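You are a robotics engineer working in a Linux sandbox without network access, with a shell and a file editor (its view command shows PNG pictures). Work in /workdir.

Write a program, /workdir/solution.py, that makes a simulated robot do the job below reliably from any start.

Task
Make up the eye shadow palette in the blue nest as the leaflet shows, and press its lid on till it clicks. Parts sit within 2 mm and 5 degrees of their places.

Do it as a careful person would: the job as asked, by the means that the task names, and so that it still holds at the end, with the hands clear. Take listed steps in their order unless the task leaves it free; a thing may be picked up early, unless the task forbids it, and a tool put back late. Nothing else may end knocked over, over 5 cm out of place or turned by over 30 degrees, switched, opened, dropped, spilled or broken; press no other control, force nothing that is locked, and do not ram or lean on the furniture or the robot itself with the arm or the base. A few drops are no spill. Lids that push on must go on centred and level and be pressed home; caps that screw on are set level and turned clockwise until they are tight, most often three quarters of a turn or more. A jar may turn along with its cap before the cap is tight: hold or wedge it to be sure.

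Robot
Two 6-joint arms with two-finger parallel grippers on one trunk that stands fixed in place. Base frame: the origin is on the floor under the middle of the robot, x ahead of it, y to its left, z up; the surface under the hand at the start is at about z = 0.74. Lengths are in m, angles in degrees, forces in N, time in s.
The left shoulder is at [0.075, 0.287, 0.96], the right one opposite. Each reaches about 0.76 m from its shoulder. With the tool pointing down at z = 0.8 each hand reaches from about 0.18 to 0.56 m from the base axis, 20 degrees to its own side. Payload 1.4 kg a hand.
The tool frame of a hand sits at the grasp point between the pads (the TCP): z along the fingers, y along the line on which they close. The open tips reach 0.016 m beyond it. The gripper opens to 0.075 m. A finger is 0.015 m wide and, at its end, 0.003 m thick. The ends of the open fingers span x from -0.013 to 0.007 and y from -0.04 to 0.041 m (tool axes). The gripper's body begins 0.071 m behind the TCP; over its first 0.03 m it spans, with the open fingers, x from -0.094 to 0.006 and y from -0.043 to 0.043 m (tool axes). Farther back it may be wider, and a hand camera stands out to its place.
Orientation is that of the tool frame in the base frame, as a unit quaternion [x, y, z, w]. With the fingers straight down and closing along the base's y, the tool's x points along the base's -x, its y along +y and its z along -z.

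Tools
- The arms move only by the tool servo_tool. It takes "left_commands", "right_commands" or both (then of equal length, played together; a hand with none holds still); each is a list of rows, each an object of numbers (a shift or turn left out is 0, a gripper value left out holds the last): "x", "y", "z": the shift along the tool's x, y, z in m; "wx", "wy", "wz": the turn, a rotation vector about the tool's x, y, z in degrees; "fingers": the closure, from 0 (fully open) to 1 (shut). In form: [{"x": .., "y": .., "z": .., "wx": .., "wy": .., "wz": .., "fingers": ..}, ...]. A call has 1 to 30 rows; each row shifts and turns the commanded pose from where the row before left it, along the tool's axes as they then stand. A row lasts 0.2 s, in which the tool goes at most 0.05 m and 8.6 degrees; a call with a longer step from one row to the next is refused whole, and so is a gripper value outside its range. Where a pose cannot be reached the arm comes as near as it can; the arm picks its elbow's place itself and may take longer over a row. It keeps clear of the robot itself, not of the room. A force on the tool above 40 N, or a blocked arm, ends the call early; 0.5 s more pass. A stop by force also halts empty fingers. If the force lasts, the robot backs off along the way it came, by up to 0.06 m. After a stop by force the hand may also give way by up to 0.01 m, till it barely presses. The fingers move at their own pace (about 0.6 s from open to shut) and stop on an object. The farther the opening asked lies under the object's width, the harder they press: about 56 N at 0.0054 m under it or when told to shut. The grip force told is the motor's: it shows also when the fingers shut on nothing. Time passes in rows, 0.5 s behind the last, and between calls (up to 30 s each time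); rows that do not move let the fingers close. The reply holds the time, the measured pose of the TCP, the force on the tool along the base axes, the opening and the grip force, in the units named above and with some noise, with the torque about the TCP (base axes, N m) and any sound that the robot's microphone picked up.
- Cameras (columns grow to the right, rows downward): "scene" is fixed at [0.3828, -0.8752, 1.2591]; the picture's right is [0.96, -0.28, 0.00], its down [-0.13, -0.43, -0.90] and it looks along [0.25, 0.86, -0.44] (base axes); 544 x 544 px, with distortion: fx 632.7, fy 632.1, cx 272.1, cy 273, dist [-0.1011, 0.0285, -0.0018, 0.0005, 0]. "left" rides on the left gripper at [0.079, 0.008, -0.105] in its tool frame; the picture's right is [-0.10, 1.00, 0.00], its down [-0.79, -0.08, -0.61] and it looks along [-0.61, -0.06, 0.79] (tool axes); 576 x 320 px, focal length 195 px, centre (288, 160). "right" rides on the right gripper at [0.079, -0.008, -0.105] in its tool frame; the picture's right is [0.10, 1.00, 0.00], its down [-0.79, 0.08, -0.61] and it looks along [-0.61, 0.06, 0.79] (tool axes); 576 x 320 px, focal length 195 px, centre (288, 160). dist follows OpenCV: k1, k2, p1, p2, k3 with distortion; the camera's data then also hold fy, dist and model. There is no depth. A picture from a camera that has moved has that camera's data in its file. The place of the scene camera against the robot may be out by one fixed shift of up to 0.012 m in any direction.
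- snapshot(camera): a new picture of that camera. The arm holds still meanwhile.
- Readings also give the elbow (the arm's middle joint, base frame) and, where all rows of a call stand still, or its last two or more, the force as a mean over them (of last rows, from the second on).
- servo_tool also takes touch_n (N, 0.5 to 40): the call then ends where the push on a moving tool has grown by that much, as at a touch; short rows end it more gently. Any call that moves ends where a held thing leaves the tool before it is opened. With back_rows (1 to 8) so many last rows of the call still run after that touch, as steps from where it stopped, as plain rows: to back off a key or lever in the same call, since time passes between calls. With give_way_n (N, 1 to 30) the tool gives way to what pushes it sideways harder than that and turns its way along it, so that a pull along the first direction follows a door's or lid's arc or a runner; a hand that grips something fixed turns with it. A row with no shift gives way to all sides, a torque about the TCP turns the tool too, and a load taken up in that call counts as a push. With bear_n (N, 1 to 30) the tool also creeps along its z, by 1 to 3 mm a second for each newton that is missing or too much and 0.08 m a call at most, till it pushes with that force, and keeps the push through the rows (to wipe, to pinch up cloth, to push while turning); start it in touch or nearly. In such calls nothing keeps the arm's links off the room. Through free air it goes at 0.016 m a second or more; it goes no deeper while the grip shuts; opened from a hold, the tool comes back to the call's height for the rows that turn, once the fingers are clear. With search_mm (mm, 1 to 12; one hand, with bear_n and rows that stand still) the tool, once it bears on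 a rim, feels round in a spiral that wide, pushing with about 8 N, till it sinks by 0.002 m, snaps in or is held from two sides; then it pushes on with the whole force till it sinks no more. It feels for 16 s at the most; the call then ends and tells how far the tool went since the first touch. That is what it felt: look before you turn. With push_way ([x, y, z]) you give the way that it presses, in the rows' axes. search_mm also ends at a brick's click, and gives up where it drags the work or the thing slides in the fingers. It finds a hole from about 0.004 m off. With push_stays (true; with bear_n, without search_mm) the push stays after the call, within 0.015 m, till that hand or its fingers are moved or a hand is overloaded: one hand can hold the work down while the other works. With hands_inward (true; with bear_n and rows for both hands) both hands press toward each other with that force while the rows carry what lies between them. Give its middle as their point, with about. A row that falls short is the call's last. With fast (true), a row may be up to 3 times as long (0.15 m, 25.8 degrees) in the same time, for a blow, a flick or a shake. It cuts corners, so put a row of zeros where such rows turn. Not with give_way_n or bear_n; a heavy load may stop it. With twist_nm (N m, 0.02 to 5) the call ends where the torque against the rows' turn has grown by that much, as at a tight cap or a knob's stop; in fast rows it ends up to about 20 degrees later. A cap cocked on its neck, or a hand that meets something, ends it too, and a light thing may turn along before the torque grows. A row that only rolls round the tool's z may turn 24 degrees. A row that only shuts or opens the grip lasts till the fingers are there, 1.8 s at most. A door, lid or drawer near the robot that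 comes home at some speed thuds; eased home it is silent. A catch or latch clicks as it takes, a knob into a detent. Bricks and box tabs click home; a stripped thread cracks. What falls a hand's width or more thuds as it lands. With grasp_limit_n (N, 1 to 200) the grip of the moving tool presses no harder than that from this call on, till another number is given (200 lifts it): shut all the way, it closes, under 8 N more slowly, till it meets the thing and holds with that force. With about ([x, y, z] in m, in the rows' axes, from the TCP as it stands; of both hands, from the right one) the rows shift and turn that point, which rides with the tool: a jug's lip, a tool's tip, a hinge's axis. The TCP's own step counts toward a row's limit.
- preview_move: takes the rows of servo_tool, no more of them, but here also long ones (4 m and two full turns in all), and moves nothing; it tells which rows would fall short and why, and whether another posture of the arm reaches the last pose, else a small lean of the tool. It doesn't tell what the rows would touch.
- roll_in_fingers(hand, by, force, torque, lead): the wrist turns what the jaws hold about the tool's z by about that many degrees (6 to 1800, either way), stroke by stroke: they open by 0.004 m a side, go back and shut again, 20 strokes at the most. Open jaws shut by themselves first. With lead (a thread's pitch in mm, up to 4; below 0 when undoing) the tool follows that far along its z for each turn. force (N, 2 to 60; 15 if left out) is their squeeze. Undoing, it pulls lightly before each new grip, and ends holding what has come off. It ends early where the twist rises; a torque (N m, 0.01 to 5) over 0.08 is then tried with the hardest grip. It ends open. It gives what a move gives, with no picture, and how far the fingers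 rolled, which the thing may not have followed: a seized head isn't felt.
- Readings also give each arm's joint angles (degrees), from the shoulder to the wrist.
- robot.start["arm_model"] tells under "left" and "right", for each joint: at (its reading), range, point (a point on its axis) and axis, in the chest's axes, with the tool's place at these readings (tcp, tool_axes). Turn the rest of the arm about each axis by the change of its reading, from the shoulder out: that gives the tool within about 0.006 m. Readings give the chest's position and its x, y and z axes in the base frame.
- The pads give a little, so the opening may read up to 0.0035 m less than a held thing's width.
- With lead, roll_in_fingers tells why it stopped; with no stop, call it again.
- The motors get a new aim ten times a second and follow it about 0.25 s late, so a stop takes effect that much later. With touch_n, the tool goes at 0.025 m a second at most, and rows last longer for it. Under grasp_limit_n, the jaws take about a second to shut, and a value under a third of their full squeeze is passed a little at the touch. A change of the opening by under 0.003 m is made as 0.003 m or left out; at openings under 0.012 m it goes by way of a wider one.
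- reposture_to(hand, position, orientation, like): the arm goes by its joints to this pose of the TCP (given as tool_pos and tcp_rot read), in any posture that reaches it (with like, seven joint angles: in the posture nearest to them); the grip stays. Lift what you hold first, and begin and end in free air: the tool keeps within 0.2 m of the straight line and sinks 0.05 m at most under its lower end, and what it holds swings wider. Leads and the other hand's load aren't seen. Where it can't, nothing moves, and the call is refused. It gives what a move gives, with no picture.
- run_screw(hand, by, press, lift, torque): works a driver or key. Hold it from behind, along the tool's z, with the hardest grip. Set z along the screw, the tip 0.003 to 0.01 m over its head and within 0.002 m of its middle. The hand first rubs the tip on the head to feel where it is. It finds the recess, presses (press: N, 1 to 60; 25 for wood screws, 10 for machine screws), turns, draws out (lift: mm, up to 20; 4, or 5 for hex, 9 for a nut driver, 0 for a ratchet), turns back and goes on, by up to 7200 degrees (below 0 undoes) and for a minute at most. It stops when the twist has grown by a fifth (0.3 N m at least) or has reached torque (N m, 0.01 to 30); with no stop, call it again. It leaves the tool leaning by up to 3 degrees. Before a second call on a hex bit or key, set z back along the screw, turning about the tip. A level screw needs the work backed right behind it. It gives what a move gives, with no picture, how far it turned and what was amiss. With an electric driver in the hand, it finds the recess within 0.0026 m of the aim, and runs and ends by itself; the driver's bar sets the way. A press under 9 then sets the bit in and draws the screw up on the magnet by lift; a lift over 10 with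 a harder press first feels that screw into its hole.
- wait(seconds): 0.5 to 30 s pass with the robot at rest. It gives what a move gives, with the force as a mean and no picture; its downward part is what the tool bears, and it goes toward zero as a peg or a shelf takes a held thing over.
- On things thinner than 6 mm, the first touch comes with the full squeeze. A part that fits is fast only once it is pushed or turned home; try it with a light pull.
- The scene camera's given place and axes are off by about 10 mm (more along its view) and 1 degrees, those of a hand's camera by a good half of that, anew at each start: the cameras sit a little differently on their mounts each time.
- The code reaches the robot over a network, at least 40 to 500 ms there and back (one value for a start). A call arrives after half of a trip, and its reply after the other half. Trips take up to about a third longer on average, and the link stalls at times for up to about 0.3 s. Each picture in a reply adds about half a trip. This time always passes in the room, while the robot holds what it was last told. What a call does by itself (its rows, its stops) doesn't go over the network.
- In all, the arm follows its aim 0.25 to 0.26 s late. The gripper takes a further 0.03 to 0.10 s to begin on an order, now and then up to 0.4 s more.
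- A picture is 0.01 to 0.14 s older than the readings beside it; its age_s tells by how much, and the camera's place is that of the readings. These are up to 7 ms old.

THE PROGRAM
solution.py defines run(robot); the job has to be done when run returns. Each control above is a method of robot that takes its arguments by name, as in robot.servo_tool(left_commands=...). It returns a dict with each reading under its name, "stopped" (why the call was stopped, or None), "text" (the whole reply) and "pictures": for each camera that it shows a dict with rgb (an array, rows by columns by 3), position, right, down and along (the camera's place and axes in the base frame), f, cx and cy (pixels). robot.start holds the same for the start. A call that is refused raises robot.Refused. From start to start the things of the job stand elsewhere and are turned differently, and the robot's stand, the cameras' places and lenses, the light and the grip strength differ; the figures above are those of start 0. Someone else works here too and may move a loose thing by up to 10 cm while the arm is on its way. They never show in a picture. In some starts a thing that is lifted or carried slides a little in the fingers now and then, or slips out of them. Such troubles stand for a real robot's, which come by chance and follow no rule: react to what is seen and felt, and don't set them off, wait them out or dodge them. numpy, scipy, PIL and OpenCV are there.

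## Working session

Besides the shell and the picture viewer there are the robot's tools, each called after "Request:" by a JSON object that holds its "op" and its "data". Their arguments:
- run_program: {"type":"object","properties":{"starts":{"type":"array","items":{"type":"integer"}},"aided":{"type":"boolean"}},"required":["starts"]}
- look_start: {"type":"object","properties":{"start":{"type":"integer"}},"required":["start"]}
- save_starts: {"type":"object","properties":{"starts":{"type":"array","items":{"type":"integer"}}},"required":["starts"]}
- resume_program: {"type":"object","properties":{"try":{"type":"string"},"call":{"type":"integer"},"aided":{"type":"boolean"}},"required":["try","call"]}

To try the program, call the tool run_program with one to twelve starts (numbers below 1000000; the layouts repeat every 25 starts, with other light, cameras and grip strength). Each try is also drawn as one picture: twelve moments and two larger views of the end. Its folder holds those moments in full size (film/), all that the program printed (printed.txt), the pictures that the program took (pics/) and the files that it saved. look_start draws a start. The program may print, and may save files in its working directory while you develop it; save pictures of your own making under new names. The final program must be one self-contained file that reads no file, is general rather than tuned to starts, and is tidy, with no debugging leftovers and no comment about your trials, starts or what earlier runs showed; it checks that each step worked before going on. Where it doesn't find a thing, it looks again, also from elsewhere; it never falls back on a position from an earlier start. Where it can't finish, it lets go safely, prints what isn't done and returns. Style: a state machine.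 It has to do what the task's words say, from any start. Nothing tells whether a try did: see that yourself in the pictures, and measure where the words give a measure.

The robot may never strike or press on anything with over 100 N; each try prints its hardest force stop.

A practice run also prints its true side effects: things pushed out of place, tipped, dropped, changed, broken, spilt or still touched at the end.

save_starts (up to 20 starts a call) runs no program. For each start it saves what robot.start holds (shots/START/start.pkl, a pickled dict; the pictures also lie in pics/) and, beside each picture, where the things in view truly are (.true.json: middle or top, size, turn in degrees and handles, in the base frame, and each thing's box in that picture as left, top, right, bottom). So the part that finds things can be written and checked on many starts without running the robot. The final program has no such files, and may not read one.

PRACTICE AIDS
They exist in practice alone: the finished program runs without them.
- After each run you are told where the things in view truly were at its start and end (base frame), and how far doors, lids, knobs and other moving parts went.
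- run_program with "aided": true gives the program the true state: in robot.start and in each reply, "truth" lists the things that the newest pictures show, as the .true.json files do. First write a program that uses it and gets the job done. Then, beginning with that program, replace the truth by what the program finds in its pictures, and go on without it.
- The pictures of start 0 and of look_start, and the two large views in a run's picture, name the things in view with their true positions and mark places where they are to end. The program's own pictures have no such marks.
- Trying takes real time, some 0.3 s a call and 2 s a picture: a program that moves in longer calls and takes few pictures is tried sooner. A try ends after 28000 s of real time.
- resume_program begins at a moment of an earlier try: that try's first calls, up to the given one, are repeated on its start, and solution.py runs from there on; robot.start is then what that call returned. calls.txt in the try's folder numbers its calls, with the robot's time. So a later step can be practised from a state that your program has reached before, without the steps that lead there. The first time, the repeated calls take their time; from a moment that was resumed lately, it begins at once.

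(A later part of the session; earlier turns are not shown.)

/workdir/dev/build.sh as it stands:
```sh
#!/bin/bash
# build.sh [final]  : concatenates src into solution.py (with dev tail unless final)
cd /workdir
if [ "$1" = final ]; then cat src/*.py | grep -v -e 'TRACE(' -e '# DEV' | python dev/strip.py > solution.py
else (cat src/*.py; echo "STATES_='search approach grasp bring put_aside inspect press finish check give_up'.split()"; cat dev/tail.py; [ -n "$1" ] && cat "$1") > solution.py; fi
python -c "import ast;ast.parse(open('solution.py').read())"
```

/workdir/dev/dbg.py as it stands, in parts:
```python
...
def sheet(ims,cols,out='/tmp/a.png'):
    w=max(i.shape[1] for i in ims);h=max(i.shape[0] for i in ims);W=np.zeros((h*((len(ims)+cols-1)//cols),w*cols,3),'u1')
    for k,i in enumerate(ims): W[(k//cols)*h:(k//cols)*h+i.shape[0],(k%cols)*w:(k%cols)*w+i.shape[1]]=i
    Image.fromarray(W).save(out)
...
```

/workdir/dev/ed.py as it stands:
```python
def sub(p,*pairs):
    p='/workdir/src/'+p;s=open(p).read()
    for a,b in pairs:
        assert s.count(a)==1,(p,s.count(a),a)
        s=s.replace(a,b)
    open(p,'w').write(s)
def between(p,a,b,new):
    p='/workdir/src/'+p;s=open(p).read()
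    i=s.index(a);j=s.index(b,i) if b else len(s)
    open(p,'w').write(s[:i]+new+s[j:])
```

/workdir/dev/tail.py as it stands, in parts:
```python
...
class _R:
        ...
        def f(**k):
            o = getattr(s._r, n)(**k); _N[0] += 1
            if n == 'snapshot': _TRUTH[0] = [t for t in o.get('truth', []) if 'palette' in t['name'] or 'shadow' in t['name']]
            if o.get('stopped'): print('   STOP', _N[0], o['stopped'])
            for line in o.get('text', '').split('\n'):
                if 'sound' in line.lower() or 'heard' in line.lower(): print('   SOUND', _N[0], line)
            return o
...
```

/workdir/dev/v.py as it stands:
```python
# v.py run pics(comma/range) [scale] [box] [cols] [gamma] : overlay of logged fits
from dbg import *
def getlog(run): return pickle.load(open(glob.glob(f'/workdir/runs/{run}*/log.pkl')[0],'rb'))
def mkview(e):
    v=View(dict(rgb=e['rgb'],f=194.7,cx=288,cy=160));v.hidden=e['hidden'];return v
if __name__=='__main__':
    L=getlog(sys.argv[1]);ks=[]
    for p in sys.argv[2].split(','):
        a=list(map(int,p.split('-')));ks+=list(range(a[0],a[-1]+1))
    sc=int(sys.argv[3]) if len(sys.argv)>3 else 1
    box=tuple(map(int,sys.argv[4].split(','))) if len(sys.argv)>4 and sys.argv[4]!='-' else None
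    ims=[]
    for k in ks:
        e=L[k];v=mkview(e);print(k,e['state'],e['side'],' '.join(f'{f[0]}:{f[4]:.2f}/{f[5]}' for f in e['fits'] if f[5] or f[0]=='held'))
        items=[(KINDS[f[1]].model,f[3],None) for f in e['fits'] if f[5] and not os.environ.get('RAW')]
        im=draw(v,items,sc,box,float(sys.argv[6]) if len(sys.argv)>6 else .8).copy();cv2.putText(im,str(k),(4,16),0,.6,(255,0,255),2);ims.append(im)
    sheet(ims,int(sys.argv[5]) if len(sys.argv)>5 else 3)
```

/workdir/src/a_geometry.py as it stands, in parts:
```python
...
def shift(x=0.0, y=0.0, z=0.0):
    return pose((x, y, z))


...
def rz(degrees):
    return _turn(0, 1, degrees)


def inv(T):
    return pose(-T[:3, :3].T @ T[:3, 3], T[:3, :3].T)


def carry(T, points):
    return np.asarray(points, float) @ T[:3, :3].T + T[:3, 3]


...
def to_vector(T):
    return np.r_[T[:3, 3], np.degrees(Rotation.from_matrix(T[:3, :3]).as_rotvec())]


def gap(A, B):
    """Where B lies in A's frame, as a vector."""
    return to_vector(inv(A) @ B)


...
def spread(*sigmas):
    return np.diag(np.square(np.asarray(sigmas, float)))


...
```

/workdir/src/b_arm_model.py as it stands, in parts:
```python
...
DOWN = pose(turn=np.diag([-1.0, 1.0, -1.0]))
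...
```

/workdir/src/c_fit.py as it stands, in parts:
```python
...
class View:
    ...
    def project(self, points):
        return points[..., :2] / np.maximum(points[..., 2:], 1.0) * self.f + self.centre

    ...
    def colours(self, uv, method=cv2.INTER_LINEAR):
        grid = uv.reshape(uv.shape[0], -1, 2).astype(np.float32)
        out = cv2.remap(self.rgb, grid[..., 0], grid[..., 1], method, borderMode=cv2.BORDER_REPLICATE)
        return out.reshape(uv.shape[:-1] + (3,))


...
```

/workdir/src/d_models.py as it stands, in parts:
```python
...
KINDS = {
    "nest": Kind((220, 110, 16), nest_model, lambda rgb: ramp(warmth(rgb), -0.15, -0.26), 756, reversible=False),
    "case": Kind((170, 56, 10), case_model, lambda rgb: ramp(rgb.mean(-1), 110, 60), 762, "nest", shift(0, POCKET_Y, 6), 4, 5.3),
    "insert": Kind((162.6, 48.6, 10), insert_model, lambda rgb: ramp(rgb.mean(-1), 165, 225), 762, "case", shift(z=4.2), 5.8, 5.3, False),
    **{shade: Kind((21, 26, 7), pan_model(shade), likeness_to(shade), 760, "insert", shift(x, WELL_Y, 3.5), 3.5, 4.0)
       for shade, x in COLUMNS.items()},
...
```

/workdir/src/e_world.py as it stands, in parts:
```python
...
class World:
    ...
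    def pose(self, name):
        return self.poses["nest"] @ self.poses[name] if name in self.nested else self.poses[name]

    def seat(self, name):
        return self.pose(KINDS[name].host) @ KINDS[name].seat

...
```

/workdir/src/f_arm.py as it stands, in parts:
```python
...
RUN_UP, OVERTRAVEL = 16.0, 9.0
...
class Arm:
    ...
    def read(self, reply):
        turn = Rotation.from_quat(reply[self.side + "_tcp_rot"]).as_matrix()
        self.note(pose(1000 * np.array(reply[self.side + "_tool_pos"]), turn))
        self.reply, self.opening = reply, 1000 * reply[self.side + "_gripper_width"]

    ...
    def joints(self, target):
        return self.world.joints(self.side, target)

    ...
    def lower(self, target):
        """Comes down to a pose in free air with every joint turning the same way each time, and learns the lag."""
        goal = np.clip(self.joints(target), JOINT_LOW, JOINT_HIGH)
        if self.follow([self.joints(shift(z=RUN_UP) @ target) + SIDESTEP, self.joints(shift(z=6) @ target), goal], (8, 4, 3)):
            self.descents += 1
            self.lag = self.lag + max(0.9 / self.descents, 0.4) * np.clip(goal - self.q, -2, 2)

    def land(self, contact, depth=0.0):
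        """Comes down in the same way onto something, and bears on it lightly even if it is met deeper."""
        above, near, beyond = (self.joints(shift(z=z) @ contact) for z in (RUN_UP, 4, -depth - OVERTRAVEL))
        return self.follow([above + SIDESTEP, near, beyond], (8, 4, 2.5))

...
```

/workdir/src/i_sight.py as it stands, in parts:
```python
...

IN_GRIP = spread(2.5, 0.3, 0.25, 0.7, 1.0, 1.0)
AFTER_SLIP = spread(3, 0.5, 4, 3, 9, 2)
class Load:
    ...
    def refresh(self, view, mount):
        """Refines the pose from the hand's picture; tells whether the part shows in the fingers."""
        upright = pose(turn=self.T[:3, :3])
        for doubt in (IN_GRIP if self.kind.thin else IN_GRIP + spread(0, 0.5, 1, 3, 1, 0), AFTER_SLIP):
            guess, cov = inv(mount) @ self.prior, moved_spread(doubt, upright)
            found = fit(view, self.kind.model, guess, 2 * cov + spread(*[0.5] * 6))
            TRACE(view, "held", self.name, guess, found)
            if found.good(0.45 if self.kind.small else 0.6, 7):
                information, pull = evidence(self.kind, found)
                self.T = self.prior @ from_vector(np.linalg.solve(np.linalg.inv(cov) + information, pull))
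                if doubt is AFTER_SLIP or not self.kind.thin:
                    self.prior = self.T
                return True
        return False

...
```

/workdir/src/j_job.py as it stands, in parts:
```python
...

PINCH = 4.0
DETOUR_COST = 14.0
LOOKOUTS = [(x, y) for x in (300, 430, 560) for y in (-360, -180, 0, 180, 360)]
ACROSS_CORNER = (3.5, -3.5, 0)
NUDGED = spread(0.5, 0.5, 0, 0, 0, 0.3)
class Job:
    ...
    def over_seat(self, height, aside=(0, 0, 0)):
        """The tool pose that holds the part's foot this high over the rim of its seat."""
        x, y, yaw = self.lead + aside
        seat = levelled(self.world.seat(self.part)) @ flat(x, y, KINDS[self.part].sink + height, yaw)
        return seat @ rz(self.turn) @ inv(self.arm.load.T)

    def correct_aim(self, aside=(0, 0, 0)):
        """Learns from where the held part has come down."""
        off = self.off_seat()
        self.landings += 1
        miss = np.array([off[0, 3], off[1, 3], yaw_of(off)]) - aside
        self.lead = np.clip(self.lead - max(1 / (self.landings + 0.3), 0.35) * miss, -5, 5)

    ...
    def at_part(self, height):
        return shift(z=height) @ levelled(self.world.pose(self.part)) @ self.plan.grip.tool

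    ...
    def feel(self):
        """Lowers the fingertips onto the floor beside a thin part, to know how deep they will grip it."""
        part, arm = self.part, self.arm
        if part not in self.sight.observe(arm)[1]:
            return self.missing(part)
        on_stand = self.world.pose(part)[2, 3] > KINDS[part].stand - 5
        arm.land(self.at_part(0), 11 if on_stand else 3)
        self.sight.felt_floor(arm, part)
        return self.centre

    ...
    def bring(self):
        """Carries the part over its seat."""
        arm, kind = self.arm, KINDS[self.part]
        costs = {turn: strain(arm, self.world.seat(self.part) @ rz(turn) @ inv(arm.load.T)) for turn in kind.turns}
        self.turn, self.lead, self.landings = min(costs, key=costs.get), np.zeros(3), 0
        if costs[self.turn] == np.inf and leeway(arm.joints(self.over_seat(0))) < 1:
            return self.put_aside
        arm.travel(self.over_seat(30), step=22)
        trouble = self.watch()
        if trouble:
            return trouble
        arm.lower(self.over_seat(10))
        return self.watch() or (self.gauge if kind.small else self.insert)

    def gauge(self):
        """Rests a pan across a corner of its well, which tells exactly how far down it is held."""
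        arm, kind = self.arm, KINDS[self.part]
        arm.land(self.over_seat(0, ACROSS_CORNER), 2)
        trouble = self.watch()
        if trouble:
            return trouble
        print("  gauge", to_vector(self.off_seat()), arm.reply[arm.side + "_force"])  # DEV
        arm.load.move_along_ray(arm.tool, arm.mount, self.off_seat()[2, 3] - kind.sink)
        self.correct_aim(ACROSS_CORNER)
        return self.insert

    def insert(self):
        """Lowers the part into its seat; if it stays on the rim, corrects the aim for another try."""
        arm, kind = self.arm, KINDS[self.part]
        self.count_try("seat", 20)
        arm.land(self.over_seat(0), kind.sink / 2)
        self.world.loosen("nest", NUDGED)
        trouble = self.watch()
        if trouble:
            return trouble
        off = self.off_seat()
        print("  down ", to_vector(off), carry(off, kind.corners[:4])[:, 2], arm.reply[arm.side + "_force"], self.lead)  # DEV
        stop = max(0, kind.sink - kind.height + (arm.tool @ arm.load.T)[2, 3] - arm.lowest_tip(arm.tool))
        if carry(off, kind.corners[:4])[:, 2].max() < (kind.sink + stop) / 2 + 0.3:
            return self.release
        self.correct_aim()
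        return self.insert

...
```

View /tmp/a.png

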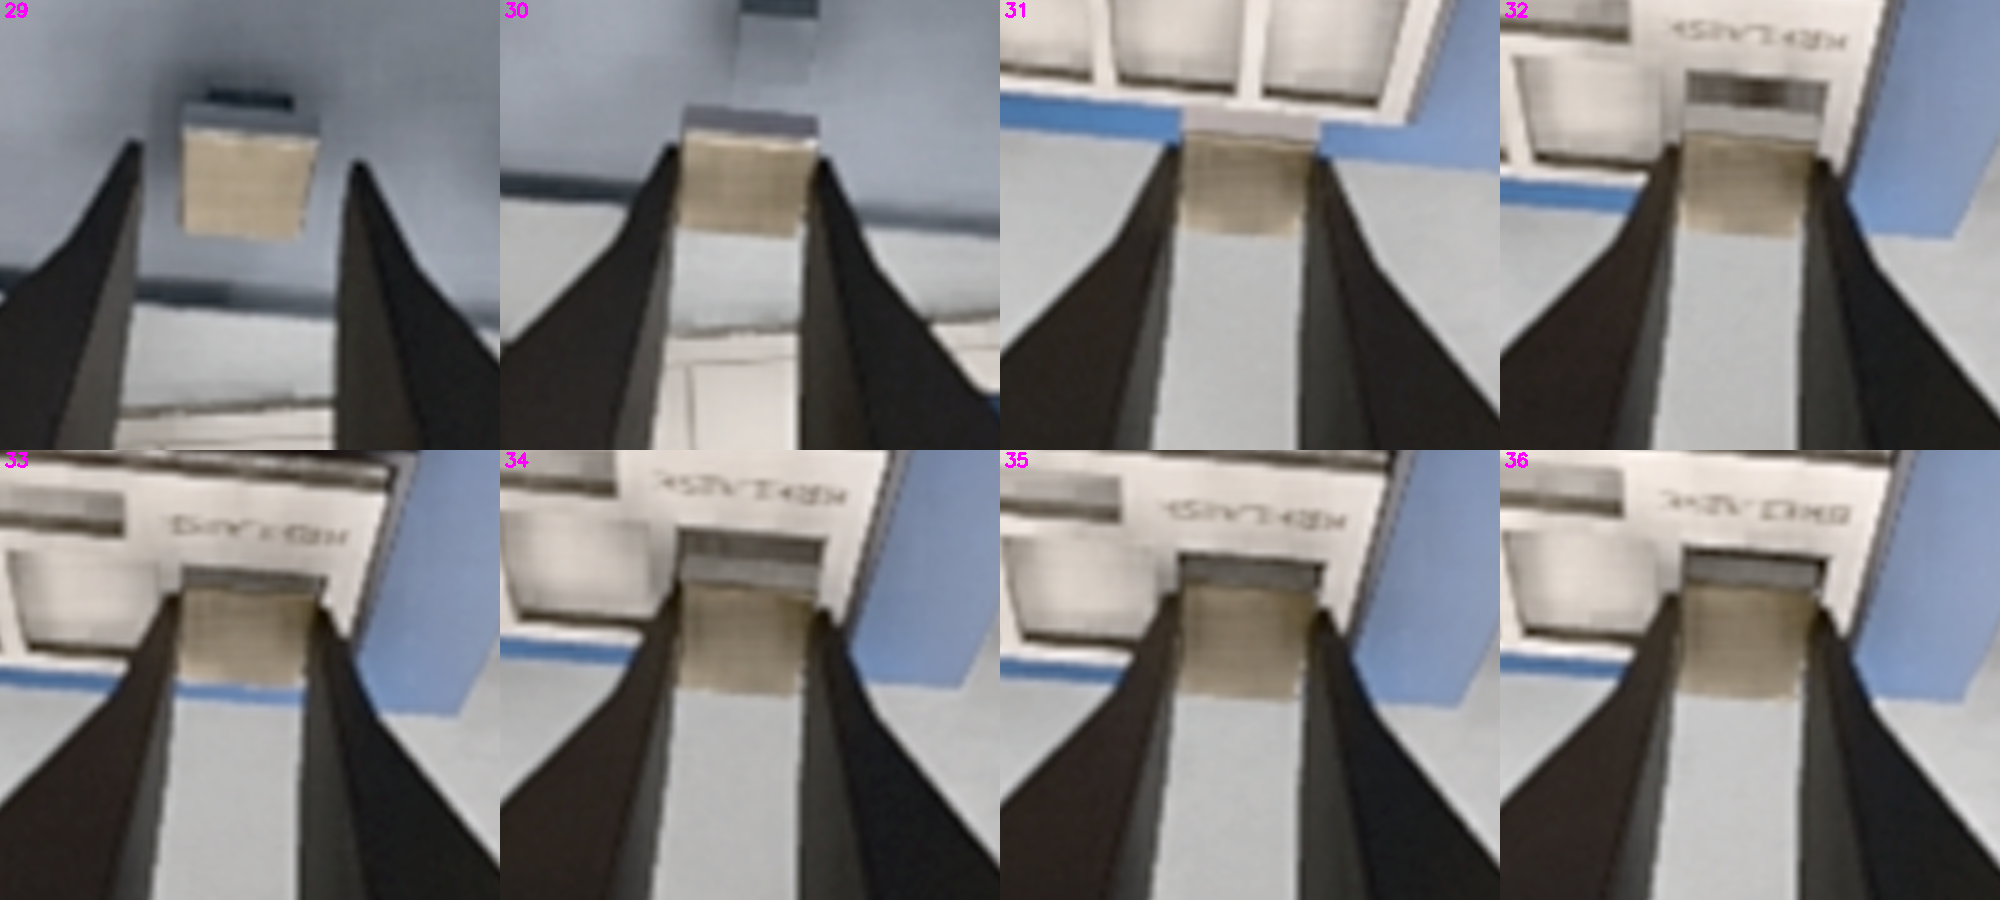

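```bash
cd /workdir; cat > /tmp/e.py <<'EOF'
exec(open('/workdir/dev/ed.py').read())
sub('i_sight.py',
("""        upright = pose(turn=self.T[:3, :3])
""","""        upright = rz(90 * (abs(self.T[1, 0]) > 0.7))
"""),
("IN_GRIP = spread(2.5, 0.3, 0.25, 0.7, 1.0, 1.0)","IN_GRIP = spread(2.5, 0.3, 0.2, 0.7, 1.0, 1.0)"))
sub('f_arm.py',
("""    def land(self, contact, depth=0.0):
        \"\"\"Comes down in the same way onto something, and bears on it lightly even if it is met deeper.\"\"\"
        above, near, beyond = (self.joints(shift(z=z) @ contact) for z in (RUN_UP, 4, -depth - OVERTRAVEL))""",
"""    def land(self, contact, overtravel=OVERTRAVEL):
        \"\"\"Comes down in the same way onto something, and bears on it lightly.\"\"\"
        above, near, beyond = (self.joints(shift(z=z) @ contact) for z in (RUN_UP, 4, -overtravel))"""))
sub('j_job.py',("PINCH = 4.0","PINCH = 4.6"),
("arm.land(self.at_part(0), 11 if on_stand else 3)","arm.land(self.at_part(0), OVERTRAVEL + (11 if on_stand else 3))"),
("ACROSS_CORNER = (3.5, -3.5, 0)","ON_RIB = (13, 0, 0)"),
("across a corner of its well","on the rib beside its well"),
("arm.land(self.over_seat(0, ACROSS_CORNER), 2)","arm.land(self.over_seat(0, ON_RIB), 7)"),
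("self.correct_aim(ACROSS_CORNER)","self.correct_aim(ON_RIB)"),
("arm.land(self.over_seat(0), kind.sink / 2)","arm.land(self.over_seat(0), kind.sink + 3.5)"),
("arm.lower(self.over_seat(10))","arm.lower(self.over_seat(10, ON_RIB if kind.small else (0, 0, 0)))"))
EOF
python /tmp/e.py; dev/build.sh
```

```text
(no output)
```

Request:
{"op": "run_program", "data": {"starts": [1], "aided": true}}

```text
start 1: the program ran to its end; ended at 945 s after 468 calls; force stops 0; side effects: palette lid is still touched; picture: runs/025_start1/film.png
truly, at the start (base frame, m): palette nest middle [0.409, -0.007, 0.748], turned -50.0 degrees; palette case middle [0.467, 0.409, 0.757], turned -106.0 degrees; palette insert middle [0.552, 0.385, 0.757], turned -106.0 degrees; eye shadow pan middle [0.619, -0.257, 0.756], turned -106.0 degrees; eye shadow pan middle [0.6, -0.322, 0.756], turned -106.0 degrees; eye shadow pan middle [0.581, -0.388, 0.756], turned -106.0 degrees; eye shadow pan middle [0.542, -0.235, 0.756], turned -106.0 degrees; eye shadow pan middle [0.523, -0.301, 0.756], turned -106.0 degrees; eye shadow pan middle [0.505, -0.366, 0.756], turned -106.0 degrees; shadow applicator middle [0.441, -0.277, 0.756], turned -106.0 degrees; palette lid middle [0.636, 0.36, 0.757], turned -106.0 degrees; gift box middle [0.19, 0.74, 0.885], turned 0.0 degrees; yellow t-shirt middle [0.31, -0.686, 0.775], its own corners (two of the hem, then the upper outer ends) [[0.305, -0.767, 0.742], [0.287, -0.691, 0.741], [0.408, -0.67, 0.741], [0.237, -0.747, 0.743]], the middle of its top edge [0.362, -0.594, 0.742], 17% lying open; gift box lid middle [0.19, 0.817, 0.977], turned to 110.0 degrees (shut 0.0, open 115.0); small parcel middle [0.4, 0.8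, 0.9], turned 0.0 degrees; first palette tray middle [0.552, 0.385, 0.75], turned -106.0 degrees
truly, at the end (base frame, m): palette nest middle [0.409, -0.007, 0.748], turned -50.0 degrees; palette case middle [0.415, -0.003, 0.757], turned 130.0 degrees; palette insert middle [0.415, -0.003, 0.761], turned -50.0 degrees; eye shadow pan middle [0.429, -0.009, 0.765], turned -50.0 degrees; eye shadow pan middle [0.379, 0.051, 0.765], turned -50.0 degrees; eye shadow pan middle [0.462, -0.049, 0.765], turned -50.0 degrees; eye shadow pan middle [0.396, 0.031, 0.765], turned 130.0 degrees; eye shadow pan middle [0.446, -0.028, 0.765], turned 129.0 degrees; eye shadow pan middle [0.413, 0.011, 0.765], turned 130.0 degrees; shadow applicator middle [0.404, -0.013, 0.766], turned 130.0 degrees; palette lid middle [0.415, -0.003, 0.767], turned 130.0 degrees; second palette tray middle [0.519, -0.299, 0.746], turned -106.0 degrees; yellow t-shirt middle [0.31, -0.686, 0.775], its own corners (two of the hem, then the upper outer ends) [[0.305, -0.767, 0.742], [0.287, -0.691, 0.741], [0.408, -0.67, 0.741], [0.237, -0.747, 0.743]], the middle of its top edge [0.362, -0.594, 0.742], 17% lying open; first palette tray middle [0.552, 0.385, 0.75], turned -106.0 degrees
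truly, parts that move: gift box lid turns from 0 (shut) to 115 (open) degrees: 110 at the start, 110 to 110 on the way, 110 at the end
, 87.6, 76.4]
left_elbow: [0.2629, 0.1649, 1.0999]
right_tool_pos: [0.27, -0.3812, 0.9541]
right_tcp_rot: [0.037, 0.999, -0.003, -0.021]
right_force: [0.0, -0.1, -0.7]
right_mean force: [0.11, -0.07, -0.07]
right_wrist_torque: [-0.02, -0.03, -0.03]
right_gripper_width: 0.0108
right_grasp_force: 0.1
right_joint angles: [-17.8, 1.4, 0.0, 109.5, 71.3, 90.9, -13.6]
right_elbow: [0.085, -0.3079, 1.2241]
left joints allow a turn about the tool's z of: [200.0, -40.0]
chest position: [-0.0001, 0.0001, 0.9599]
chest axes: [[1.0, 0.0, 0.0001], [0.0, 1.0, 0.0], [-0.0001, 0.0, 1.0]]
   SOUND 465 heard: snap
  pressed [ 4.2 -2.2 -2.9 -1.5 -0.3 89.9] time_s: 938.9
left_tool_pos: [0.421, 0.0005, 0.7891]
left_tcp_rot: [-0.366, 0.93, -0.001, -0.03]
left_force: [-2.1, 3.9, 16.8]
left_mean force: [-0.61, 3.1, 15.57]
left_wrist_torque: [0.21, 0.09, 0.03]
left_gripper_width: 0.0155
left_grasp_force: 1.6
left_joint angles: [33.4, 57.8, 0.0, 63.0, 61.1, 87.0, 76.3]
left_elbow: [0.2631, 0.166, 1.1008]
right_tool_pos: [0.27, -0.3812, 0.9542]
right_tcp_rot: [0.037, 0.999, -0.003, -0.021]
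right_force: [0.1, 0.0, -0.5]
right_mean force: [0.04, 0.07, -0.05]
right_wrist_torque: [0.02, -0.01, 0.03]
right_gripper_width: 0.0108
right_grasp_force: 0.1
right_joint angles: [-17.8, 1.4, 0.0, 109.5, 71.3, 90.9, -13.6]
right_elbow: [0.085, -0.3079, 1.2241]
left joints allow a turn about the tool's z of: [200.0, -40.0]
chest position: [-0.0002, 0.0002, 0.9599]
chest axes: [[1.0, 0.0, 0.0003], [0.0, 1.0, -0.0001], [-0.0003, 0.0001, 1.0]]
heard: snap
  pressed [ 4.3 -2.2 -4.2 -2.6  0.4 89.9] time_s: 942.2
left_tool_pos: [0.4213, 0.0006, 0.7879]
left_tcp_rot: [-0.366, 0.93, -0.007, -0.039]
left_force: [-3.2, 7.3, 28.3]
left_mean force: [-2.77, 6.73, 25.4]
left_wrist_torque: [0.38, 0.05, -0.01]
left_gripper_width: 0.0157
left_grasp_force: 3.4
left_joint angles: [33.0, 58.1, 0.0, 63.0, 60.9, 85.8, 75.9]
left_elbow: [0.2651, 0.1669, 1.0989]
right_tool_pos: [0.27, -0.3812, 0.9542]
right_tcp_rot: [0.037, 0.999, -0.003, -0.021]
right_force: [0.0, 0.1, -0.1]
right_mean force: [0.07, 0.16, -0.15]
right_wrist_torque: [0.05, -0.02, -0.04]
right_gripper_width: 0.0108
right_grasp_force: 0.0
right_joint angles: [-17.8, 1.4, 0.0, 109.5, 71.3, 90.9, -13.6]
right_elbow: [0.085, -0.3079, 1.2241]
left joints allow a turn about the tool's z of: [200.0, -40.0]
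chest position: [-0.0004, 0.0002, 0.9599]
chest axes: [[1.0, 0.0, 0.0005], [0.0, 1.0, -0.0002], [-0.0005, 0.0002, 1.0]]
  lies  [ 2.1 -0.3  0.3 -0.   0.3 -0.3]
```

```bash
cd /workdir; cut -c1-130 runs/025*/printed.txt | grep -v '  off' | head -120
```

```text
[search nest c0 p0]
[search case c6 p3]
  plan left 0 True (0, 0, 0, 14)
[approach case c8 p4]
[grasp case c17 p8]
  width 55.1 24.0 moved [ 0.9 -1.1 -0.2]
  rise 0.3
  in hand [-0.8 -0.  -0.1 -0.5 -0.2 -0.5]
[bring case c22 p9]
  down  [ 2.  -0.9  4.3  0.3 -0.5  0.2] [3.3 4.9 5.2 3.6] [1.5, -0.4, 3.7] [0. 0. 0.]
  down  [-2.2 -1.8  5.2  0.6 -0.1 -0.2] [4.9 5.  5.6 5.4] [1.1, -0.8, 4.9] [-1.5  0.7 -0.1]
  down  [-1.4  0.   2.8 -0.5 -1.5  0.4] [0.8 5.2 4.8 0.4] [0.0, 0.2, 2.9] [-0.6  1.5 -0. ]
  down  [ 3.5  0.7  2.6 -0.7 -1.3  0.5] [1.  4.8 4.2 0.3] [0.8, 0.4, 2.5] [-0.1  1.5 -0.2]
  down  [-2.8  0.4  2.4  0.8 -0.3 -0.1] [1.6 2.4 3.2 2.3] [0.1, -0.4, 0.2] [-1.3  1.3 -0.3]
  down  [ 2.1  0.2  2.6  0.  -1.4 -0.1] [0.6 4.6 4.6 0.6] [0.9, -0.2, 2.8] [-0.3  1.1 -0.3]
  down  [-2.2  0.5  1.   0.2 -0.4  0.1] [0.3 1.4 1.6 0.5] [-0.2, -0.3, 2.6] [-1.1  1.1 -0.3]
  lies  [-0.   0.2  0.9  0.6  0.2  0. ]
  plan left 12 True (0, 0, 0, 14)
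[approach insert c43 p19]
[grasp insert c52 p23]
  width 47.5 23.5 moved [ 1.9 -0.4  0.4]
  rise -0.0
  in hand [-0.2  0.1 -0.7  0.1  0.3  0. ]
[bring insert c57 p24]
  down  [ 0.2 -1.8  5.  -0.3  0.  -0.1] [5.2 5.1 4.9 5. ] [0.4, -0.9, 2.9] [0. 0. 0.]
  down  [-0.2 -0.3 -0.1 -0.1 -0.   0. ] [-0.1  0.  -0.1 -0.2] [0.5, -1.2, 1.9] [-0.2  1.4  0. ]
  lies  [ 0.3 -0.4 -0.2  0.1  0.   0.2]
[search cream c69 p29]
  plan right 11 True (270, 16, 0, 0)
[approach cream c75 p32]
  felt 12.2 3.8
[grasp cream c92 p40]
  width 20.0 23.8 moved [0.7 0.8 1.4]
  rise 2.4
[grasp cream c105 p44]
  width 20.0 23.7 moved [0.8 0.5 1. ]
  rise 0.9
  in hand [-0.  -2.9  0.   0.  -0.  -0. ]
[bring cream c110 p45]
  gauge [11.1  0.3  4.2  0.1  0.2  0.3] [-0.9, -0.9, 3.4]
  down  [ 1.7  0.   3.5 -0.1  0.2 -0.2] [3.6 3.5 3.5 3.5] [-1.4, -0.5, 3.7] [ 1.5 -0.8 -0.2]
  down  [ 0.7  0.9 -0.4 -0.   0.1 -0. ] [-0.4 -0.4 -0.5 -0.4] [0.0, -0.1, 4.0] [ 0.8 -0.8 -0.1]
  lies  [ 0.8  0.4  0.7  0.3 -0.1 -0.6]
  plan right 0 True (0, 0, 0, 0)
[approach pink c124 p51]
  felt 15.0 1.0
[grasp pink c135 p56]
  width 25.2 25.5 moved [ 0.9  1.  -0.5]
  rise -1.4
[grasp pink c144 p58]
  width 25.0 23.8 moved [0.8 1.2 0.4]
  rise 1.4
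[grasp pink c151 p59]
  width 25.0 23.9 moved [ 0.5  1.2 -0.6]
  rise 0.4
  in hand [ 1.3 -0.   0.   0.   0.  -0. ]
[bring pink c156 p60]
  gauge [12.3 -2.   4.6 -0.4  0.4  0.2] [-1.4, -1.5, 2.9]
  down  [ 0.5  0.9  3.  -0.1  0.5 -0.2] [3.1 2.9 2.9 3. ] [-1.5, -0.6, 2.2] [ 0.   1.5 -0.2]
  down  [ 0.2  0.4  0.4 -0.2  0.3  0.2] [0.5 0.4 0.2 0.4] [0.3, -1.2, 2.4] [-0.2  1.1 -0.1]
  lies  [ 0.2  0.2  0.   0.2  0.8 -0.1]
[search gold c169 p66]
  plan right 0 True (0, 0, 0, 0)
[approach gold c173 p68]
  felt 14.2 1.8
[grasp gold c186 p74]
  width 25.0 29.5 moved [-0.3  1.  -0.6]
  rise -1.6
[grasp gold c197 p77]
  width 25.0 23.3 moved [1.6 1.1 1. ]
  rise 0.8
  in hand [0.9 0.  0.  0.  0.1 0. ]
[bring gold c202 p78]
  gauge [12.9 -0.9  3.8  0.1  0.2  0.1] [0.2, 0.6, 4.6]
  down  [ 1.3  0.7  2.8  0.4  0.3 -0. ] [2.7 2.6 2.8 2.9] [0.3, 0.6, 3.2] [-0.1  0.7 -0.1]
  down  [-1.8 -0.2  3.3  0.1  0.3  0.4] [3.3 3.2 3.3 3.4] [-1.5, -0.9, 3.0] [-0.7  0.4 -0.1]
  down  [-1.3 -0.1  3.4  0.1  0.2 -0. ] [3.4 3.4 3.4 3.5] [0.5, 0.3, 4.9] [-0.   0.5 -0.2]
  down  [-1.1  0.7  3.4  0.3  0.2  0.1] [3.4 3.3 3.4 3.5] [-0.8, 0.1, 4.9] [ 0.4  0.5 -0.2]
  down  [ 0.2  0.5 -0.1  0.3  0.2 -0. ] [-0.1 -0.2 -0.1  0. ] [0.2, 0.1, 2.0] [ 0.8  0.3 -0.3]
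  lies  [-0.1 -0.7 -0.5 -0.1  1.2 -0.3]
  plan right 13 True (270, 22, 0, 0)
[approach brown c222 p87]
  felt 14.3 1.7
[grasp brown c235 p93]
  width 20.0 23.7 moved [0.8 0.2 1.3]
  rise 1.8
[grasp brown c244 p95]
  width 20.0 24.2 moved [ 1.2  0.5 -0.1]
  rise 0.0
  in hand [ 0.  -3.2  0.   0.   0.  -0. ]
[bring brown c249 p96]
  gauge [13.2  0.4  3.9  0.1  0.1  0.1] [-0.6, 0.6, 5.6]
  down  [ 0.9 -0.   0.7  0.1  0.  -0.3] [0.7 0.7 0.7 0.7] [-1.2, -0.2, 3.7] [-0.1 -0.7 -0.1]
  lies  [ 0.   0.1  0.2  0.3  0.3 -0.1]
  plan right 0 True (0, 0, 0, 0)
[approach purple c260 p101]
  felt 14.6 1.4
[search purple c269 p105]
  plan right 0 True (0, 0, 0, 0)
[approach purple c273 p107]
  felt 14.9 1.1
[search purple c282 p111]
  plan right 0 True (0, 0, 0, 0)
[approach purple c286 p113]
  felt 15.1 0.9
[search purple c297 p118]
  plan right 0 True (0, 0, 0, 0)
[approach purple c301 p120]
  felt 14.4 1.6
[grasp purple c310 p124]
  width 25.0 24.6 moved [1.3 1.2 0.5]
  rise 0.6
  in hand [ 1.6  0.   0.   0.   0.1 -0. ]
[bring purple c315 p125]
  gauge [11.4 -1.1  3.8 -0.2  0.   0.1] [0.5, 0.9, 4.7]
  down  [ 1.7 -0.4  3.6 -0.3 -0.  -0.2] [3.7 3.7 3.6 3.6] [-0.5, -0.2, 4.7] [ 1.1  0.8 -0.1]
  down  [ 0.1  1.   1.6 -0.2 -0.   0.1] [1.6 1.7 1.6 1.6] [0.2, 0.6, 0.6] [ 0.4  1.  -0. ]
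  lies  [-0.2 -0.7 -0.3  0.1  0.9  0.3]
  plan right 8 True (270, 16, 0, 0)
[approach green c328 p131]
```

```bash
cd /workdir; cut -c1-130 runs/025*/printed.txt | grep -v -e '^left' -e '^right' -e '^chest' | sed -n '/approach green/,$p'; cd dev; python v.py 025_start1 104,110,117,123 4 200,80,160,120 4
```

```text
[approach green c328 p131]
  felt 14.3 1.7
[search green c337 p135]
  plan right 8 True (270, 16, 0, 0)
[approach green c341 p137]
  felt 13.9 2.1
[search green c350 p141]
  plan right 8 True (270, 16, 0, 0)
[approach green c354 p143]
  felt 14.0 2.0
[search green c363 p147]
  plan right 8 True (270, 16, 0, 0)
[approach green c367 p149]
  felt 14.4 1.6
  off [-0.3 -1.   0.9  0.   0.2  0. ] -0.8
[grasp green c376 p153]
  width 20.0 24.6 moved [0.8 0.5 0. ]
  rise -0.7
  in hand [ 0.  -1.7  0.   0.   0.  -0. ]
[bring green c381 p154]
  gauge [11.8  0.2  4.7 -0.1  0.1  0.1] [-0.9, -0.3, 5.2]
  down  [ 1.7 -2.3  3.4 -0.4  0.2 -0.1] [3.5 3.4 3.3 3.3] [-0.2, 0.3, 5.1] [ 1.  -1.1 -0.1]
  down  [-0.1 -0.8  0.5 -0.2  0.2  0. ] [0.5 0.5 0.4 0.4] [0.2, -0.2, 2.8] [ 0.3 -0.1 -0. ]
  lies  [ 0.4 -0.4 -0.7 -0.4 -0.1 -0.2]
  plan right 0 True (0, 0, 0, 0)
[approach applicator c394 p160]
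  felt 13.3 2.4
  off [ 2.1  0.9  1.6 -0.3  0.2 -0.4] -1.6
  off [ 1.4  0.2  0.8 -0.2  0.   0.1] -0.8
[grasp applicator c405 p165]
  width 6.8 51.8 moved [0.2 1.3 0.1]
  rise -0.7
  in hand [ 1.5  0.1 -0.  -0.2  0.8  0.1]
[bring applicator c410 p166]
  down  [-1.8 -0.8  3.3 -0.3  0.1  0.6] [3.4 3.2 3.2 3.4] [-1.1, 0.2, 4.4] [0. 0. 0.]
  down  [ 0.4  0.1  1.5 -0.4  0.2 -0.4] [1.7 1.3 1.3 1.6] [-1.1, 0.8, 3.7] [ 1.4  0.6 -0.5]
  lies  [ 0.1 -0.4  0.2 -3.   1.4 -0.1]
[search lid c421 p171]
  plan left 63 True (0, 34, 6, 30)
[approach lid c426 p173]
[search lid c428 p174]
  plan left 54 True (0, 34, 6, 30)
[approach lid c430 p175]
[search lid c434 p177]
  plan left 50 True (0, 34, 6, 22)
[approach lid c436 p178]
  off [ 0.8  2.6  0.3 -0.4  0.4  0. ] -1.0
  off [-0.2  0.5 -1.3  0.1  0.1  0. ] 1.1
[grasp lid c445 p182]
  width 55.1 25.2 moved [ 0.9 -0.5 -0.4]
  rise 1.0
  in hand [ 0.8 -0.5 -0.1 -0.  -0.2 -0.2]
[bring lid c450 p183]
  down  [ 2.3 -0.1  1.8 -0.  -0.2 -0.3] [1.4 2.1 2.1 1.4] [-0.6, -0.2, 2.0] [0. 0. 0.]
  lies  [ 1.4 -0.1  2.1  0.2  0.1 -0.4]
[press None c460 p187]
  before [ 4.4 -0.7 -0.6 -0.8 -0.5 89.9] [-1.0, 0.5, 2.7]
  pressed [ 4.5 -1.4 -1.1 -0.8 -0.5 89.9] time_s: 935.6
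   SOUND 465 heard: snap
  pressed [ 4.2 -2.2 -2.9 -1.5 -0.3 89.9] time_s: 938.9
heard: snap
  pressed [ 4.3 -2.2 -4.2 -2.6  0.4 89.9] time_s: 942.2
  lies  [ 2.1 -0.3  0.3 -0.   0.3 -0.3]
104 approach purple right purple:0.62/22 green:1.00/47 applicator:0.77/51
110 approach purple right purple:0.64/23 green:1.00/46 applicator:0.76/50
117 approach purple right purple:0.56/21 green:1.00/48 applicator:0.78/52
123 approach purple right purple:0.86/30 green:1.00/45 applicator:0.81/47
```

View /tmp/a.png

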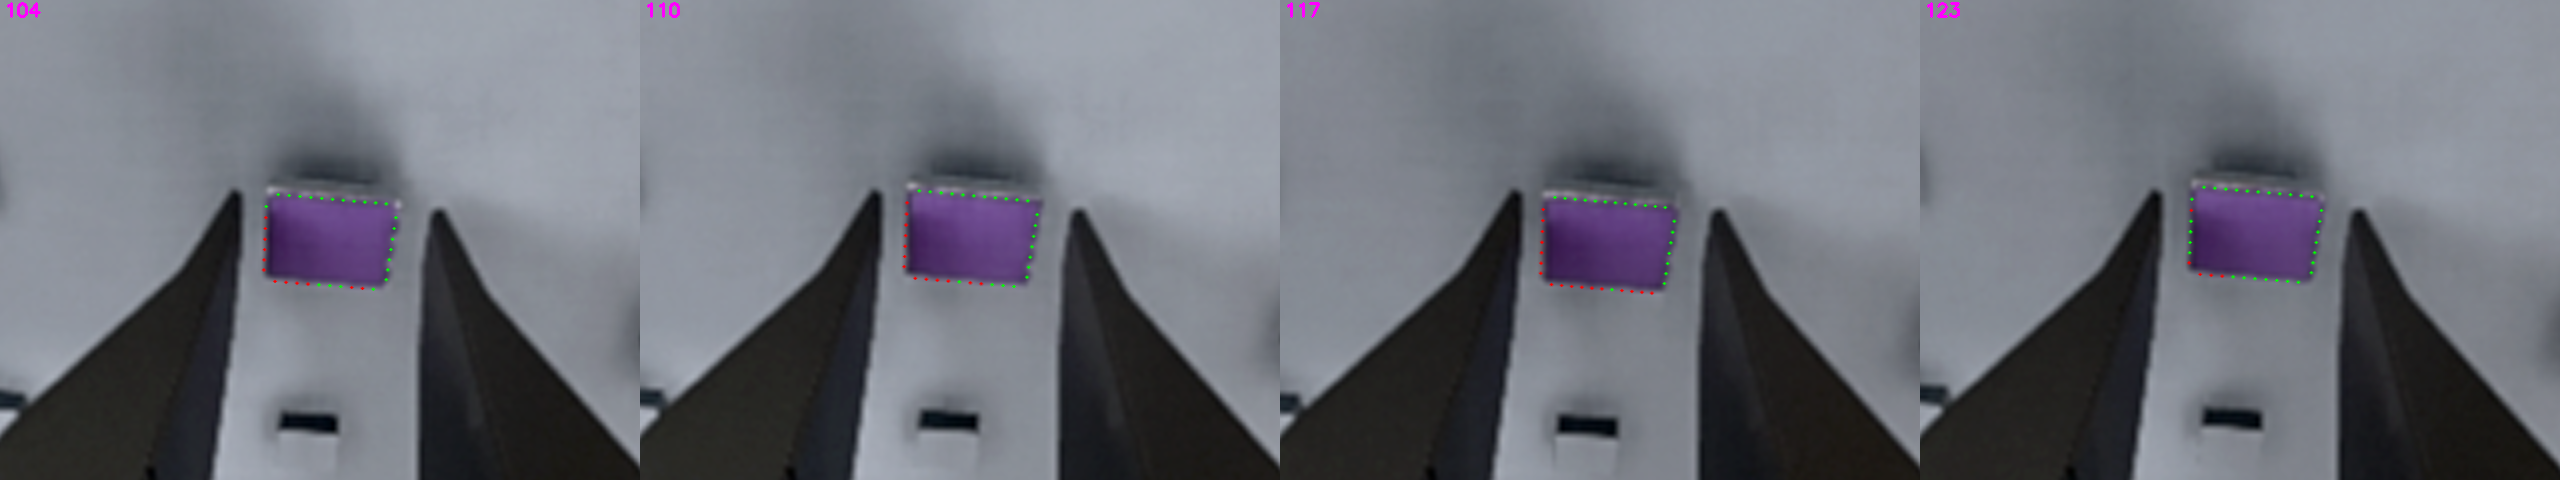

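View /workdir/runs/025_start1/film.png

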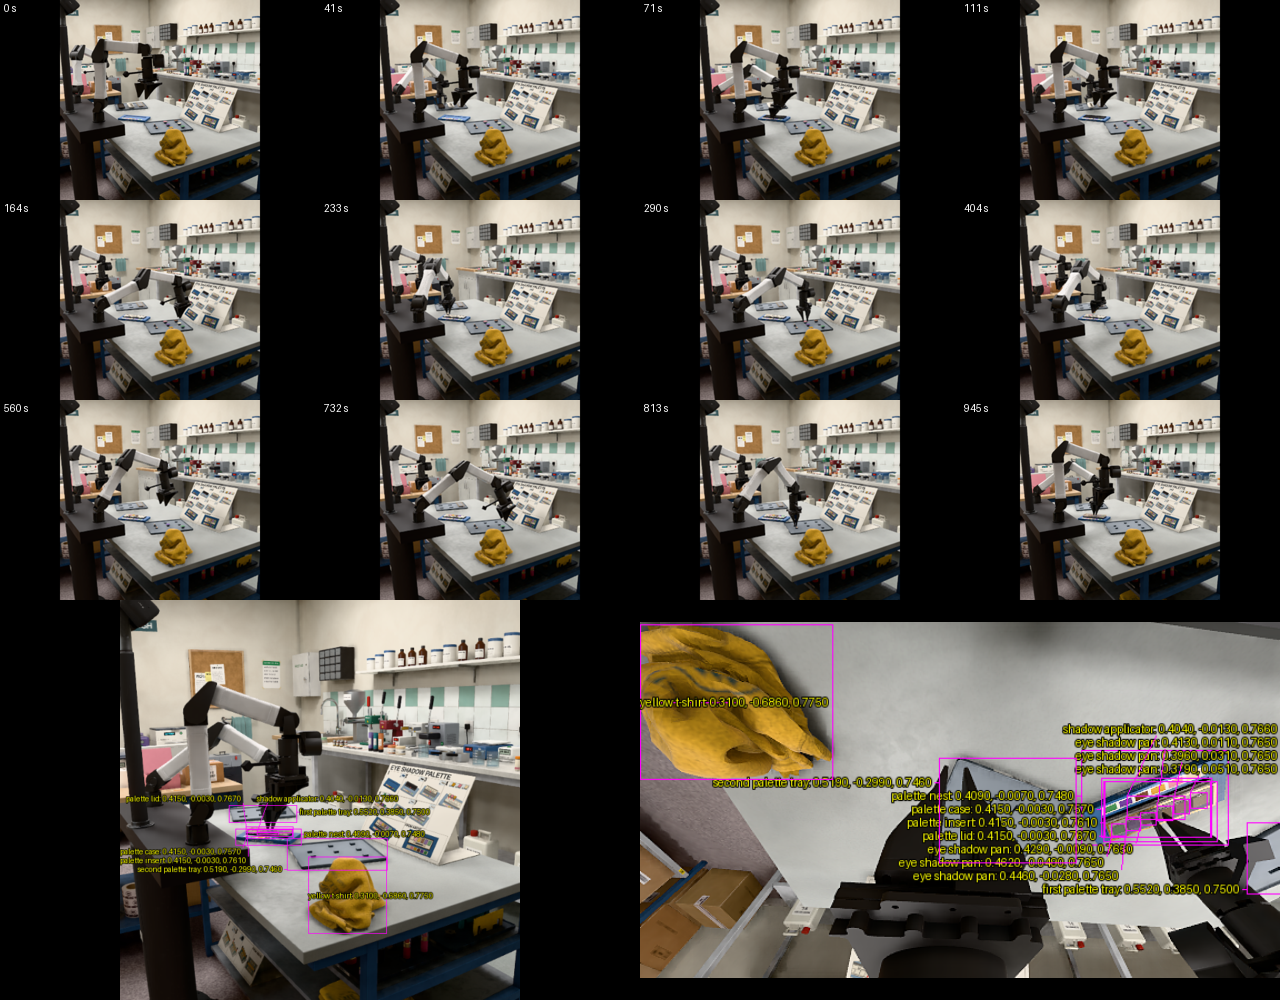

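```bash
cd /workdir/dev; python v.py 025_start1 7,12,13,15,17,18 3 170,20,240,230 6 0.55; python - <<'EOF'
from v import *
L=getlog('025_start1');print(L[18]['truth'][:2])
EOF
```

```text
7 approach case left case:0.90/288 insert:1.00/234
12 bring case left held:0.85/231 nest:0.96/269
13 bring case left held:0.90/247 nest:0.99/268
15 bring case left held:0.88/242 nest:1.00/279
17 bring case left held:0.90/243 nest:1.00/276
18 bring case left nest:0.99/305 case:0.90/275
[{'name': 'palette nest', 'centre': [0.409, -0.007, 0.748], 'size': [0.22, 0.11, 0.016], 'yaw': -50.0, 'tilt': 0, 'foot_top_z': [0.74, 0.756]}, {'name': 'palette case', 'centre': [0.415, -0.002, 0.757], 'size': [0.17, 0.056, 0.01], 'yaw': 130.0, 'tilt': 0, 'foot_top_z': [0.752, 0.762]}]
```

View /tmp/a.png

```text
read_image /tmp/a.png failed: ret.returncode=1, ret.stderr=b'convert: the picture is 4320x690 pixels; each side may be at most 4096\n'
```

```bash
cd /workdir/dev; python v.py 025_start1 7,12,13,18 2 170,0,240,250 4 0.55
```

```text
7 approach case left case:0.90/288 insert:1.00/234
12 bring case left held:0.85/231 nest:0.96/269
13 bring case left held:0.90/247 nest:0.99/268
18 bring case left nest:0.99/305 case:0.90/275
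```

View /tmp/a.png

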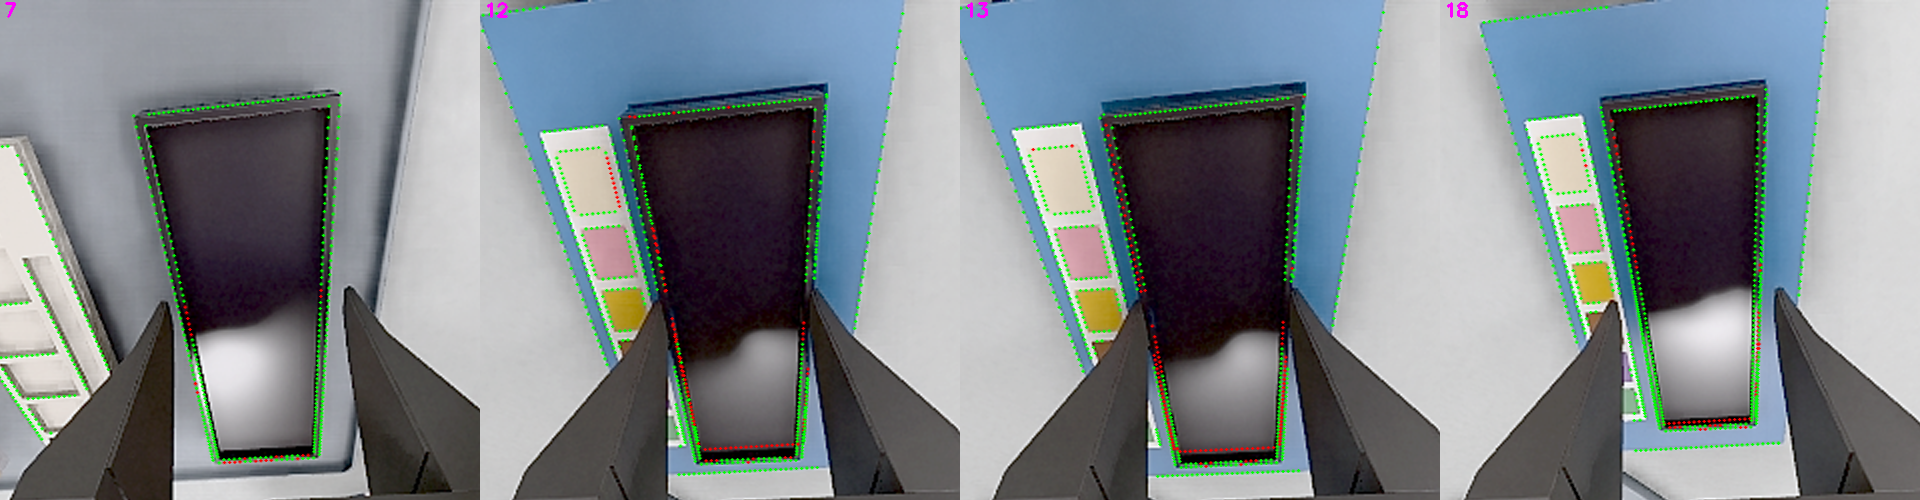

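```bash
cd /workdir/dev; python - <<'EOF'
from v import *
np.set_printoptions(precision=1,suppress=True,linewidth=170)
L=getlog('025_start1')
for k in range(6,19):
    e=L[k];F={f[0]:f for f in e['fits'] if f[5]}
    c=F.get('held',F.get('case'))
    s=f"{k} tool->case {to_vector(DOWN@e['mount']@c[3])} sd {np.sqrt(np.diag(c[6]))[:3]}"
    if 'nest' in F: s+=f" | in seat {gap(F['nest'][3]@KINDS['case'].seat@rz(180),c[3])} nest {to_vector(e['cam']@F['nest'][3])[:3]}"
    print(s)
EOF
```

```text
6 tool->case [ 12.3  -1.1 -12.5  -0.4  -0.2  -0. ] sd [0.1 0.1 0.2]
7 tool->case [ 13.5  -1.1 -11.1  -0.2  -0.2  -0. ] sd [0.1 0.1 0.2]
8 tool->case [ 13.7  -0.  -11.   -0.5  -0.3  -0.2] sd [0.1 0.1 0.2]
9 tool->case [ 13.7   0.1 -11.2   0.   -0.2  -0.1] sd [0.1 0.1 0.2] | in seat [  -0.1   -3.6   32.     0.    -1.6 -179.5] nest [429.3  -6.6 755.9]
10 tool->case [ 13.7   0.1 -11.1  -0.3  -0.2  -0. ] sd [0.1 0.1 0.2] | in seat [  1.9  -0.   11.9  -0.8  -0.2 179.8] nest [430.2  -5.3 755.7]
11 tool->case [ 14.4   0.1 -11.1   0.   -0.3  -0.1] sd [0.1 0.1 0.2] | in seat [  -1.9    0.9    4.4   -0.8   -0.5 -179.8] nest [430.7  -5.2 755.5]
12 tool->case [ 14.2   0.2 -10.4   0.5  -0.1  -0.2] sd [0.1 0.1 0.2] | in seat [  2.3   1.9   5.3   0.1   1.1 179.8] nest [431.3  -4.  755.9]
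13 tool->case [ 14.4   0.1 -10.6  -0.   -1.4  -0.1] sd [0.1 0.1 0.2] | in seat [   1.4   -0.     2.8   -2.3    0.6 -179.6] nest [430.9  -4.5 756. ]
14 tool->case [ 16.5   0.2 -10.7  -0.7  -2.3  -0.1] sd [0.1 0.1 0.2] | in seat [  -3.6   -0.7    2.5   -2.     1.1 -179.5] nest [430.3  -4.5 755.9]
15 tool->case [ 14.4   0.1 -10.6   0.1  -2.2  -0. ] sd [0.1 0.1 0.2] | in seat [  2.8  -0.4   2.4   0.5   1.4 179.9] nest [429.9  -4.5 756.1]
16 tool->case [ 16.5   0.1 -10.5  -0.2  -3.1  -0. ] sd [0.1 0.1 0.2] | in seat [ -2.2  -0.1   2.5   2.1   0.  179.8] nest [430.5  -4.1 756.1]
17 tool->case [ 14.4   0.1 -10.3  -0.2  -2.9   0. ] sd [0.1 0.1 0.2] | in seat [   2.2   -0.5    1.    -0.6   -0.4 -179.9] nest [429.8  -3.9 756.1]
18 tool->case [ 17.8   1.  -37.3   0.6  -2.4   0. ] sd [0.1 0.1 0.3] | in seat [   0.    -0.2    0.9    0.4   -1.2 -179.9] nest [429.   -3.7 756.5]
```

```bash
cd /workdir/dev; cat > t10.py <<'EOF'
from v import *
ims=[]
for run,ks in (('025_start1',(6,7,9,10,12,14,18)),('021_start3',(11,14,22,23,24,27)),('014_start7',(5,7,9,10,11))):
    L=getlog(run)
    for k in ks:
        if k>=len(L): continue
        e=L[k];F=[f for f in e['fits'] if f[1]=='case' and f[5]]
        if not F: continue
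        T=F[-1][3];v=mkview(e);eye=inv(T)[:3,3];s=np.sign(eye[0])
        x,y=np.meshgrid(np.arange(74,98,.125),np.arange(-14,14,.125),indexing='ij')
        im=v.colours(v.project(carry(T,np.stack([s*x,y,0*x],-1))),cv2.INTER_CUBIC)
        im=(np.clip(im/255,0,1)**.5*255).astype('u1').copy()
        for xx in (82.1,84.9): cv2.line(im,(0,int((xx-74)*8)),(25,int((xx-74)*8)),(255,0,0),1)
        cv2.putText(im,f'{run[-1]}:{k} {abs(eye[0]):.0f}',(40,16),0,.5,(255,0,255),1);ims.append(im)
sheet(ims,9)
EOF
python t10.py
```

```text
Traceback (most recent call last):
  File "/workdir/dev/t10.py", line 4, in <module>
    L=getlog(run)
  File "/workdir/dev/v.py", line 3, in getlog
    def getlog(run): return pickle.load(open(glob.glob(f'/workdir/runs/{run}*/log.pkl')[0],'rb'))
                                             ~~~~~~~~~~~~~~~~~~~~~~~~~~~~~~~~~~~~~~~~~~^^^
IndexError: list index out of range
```

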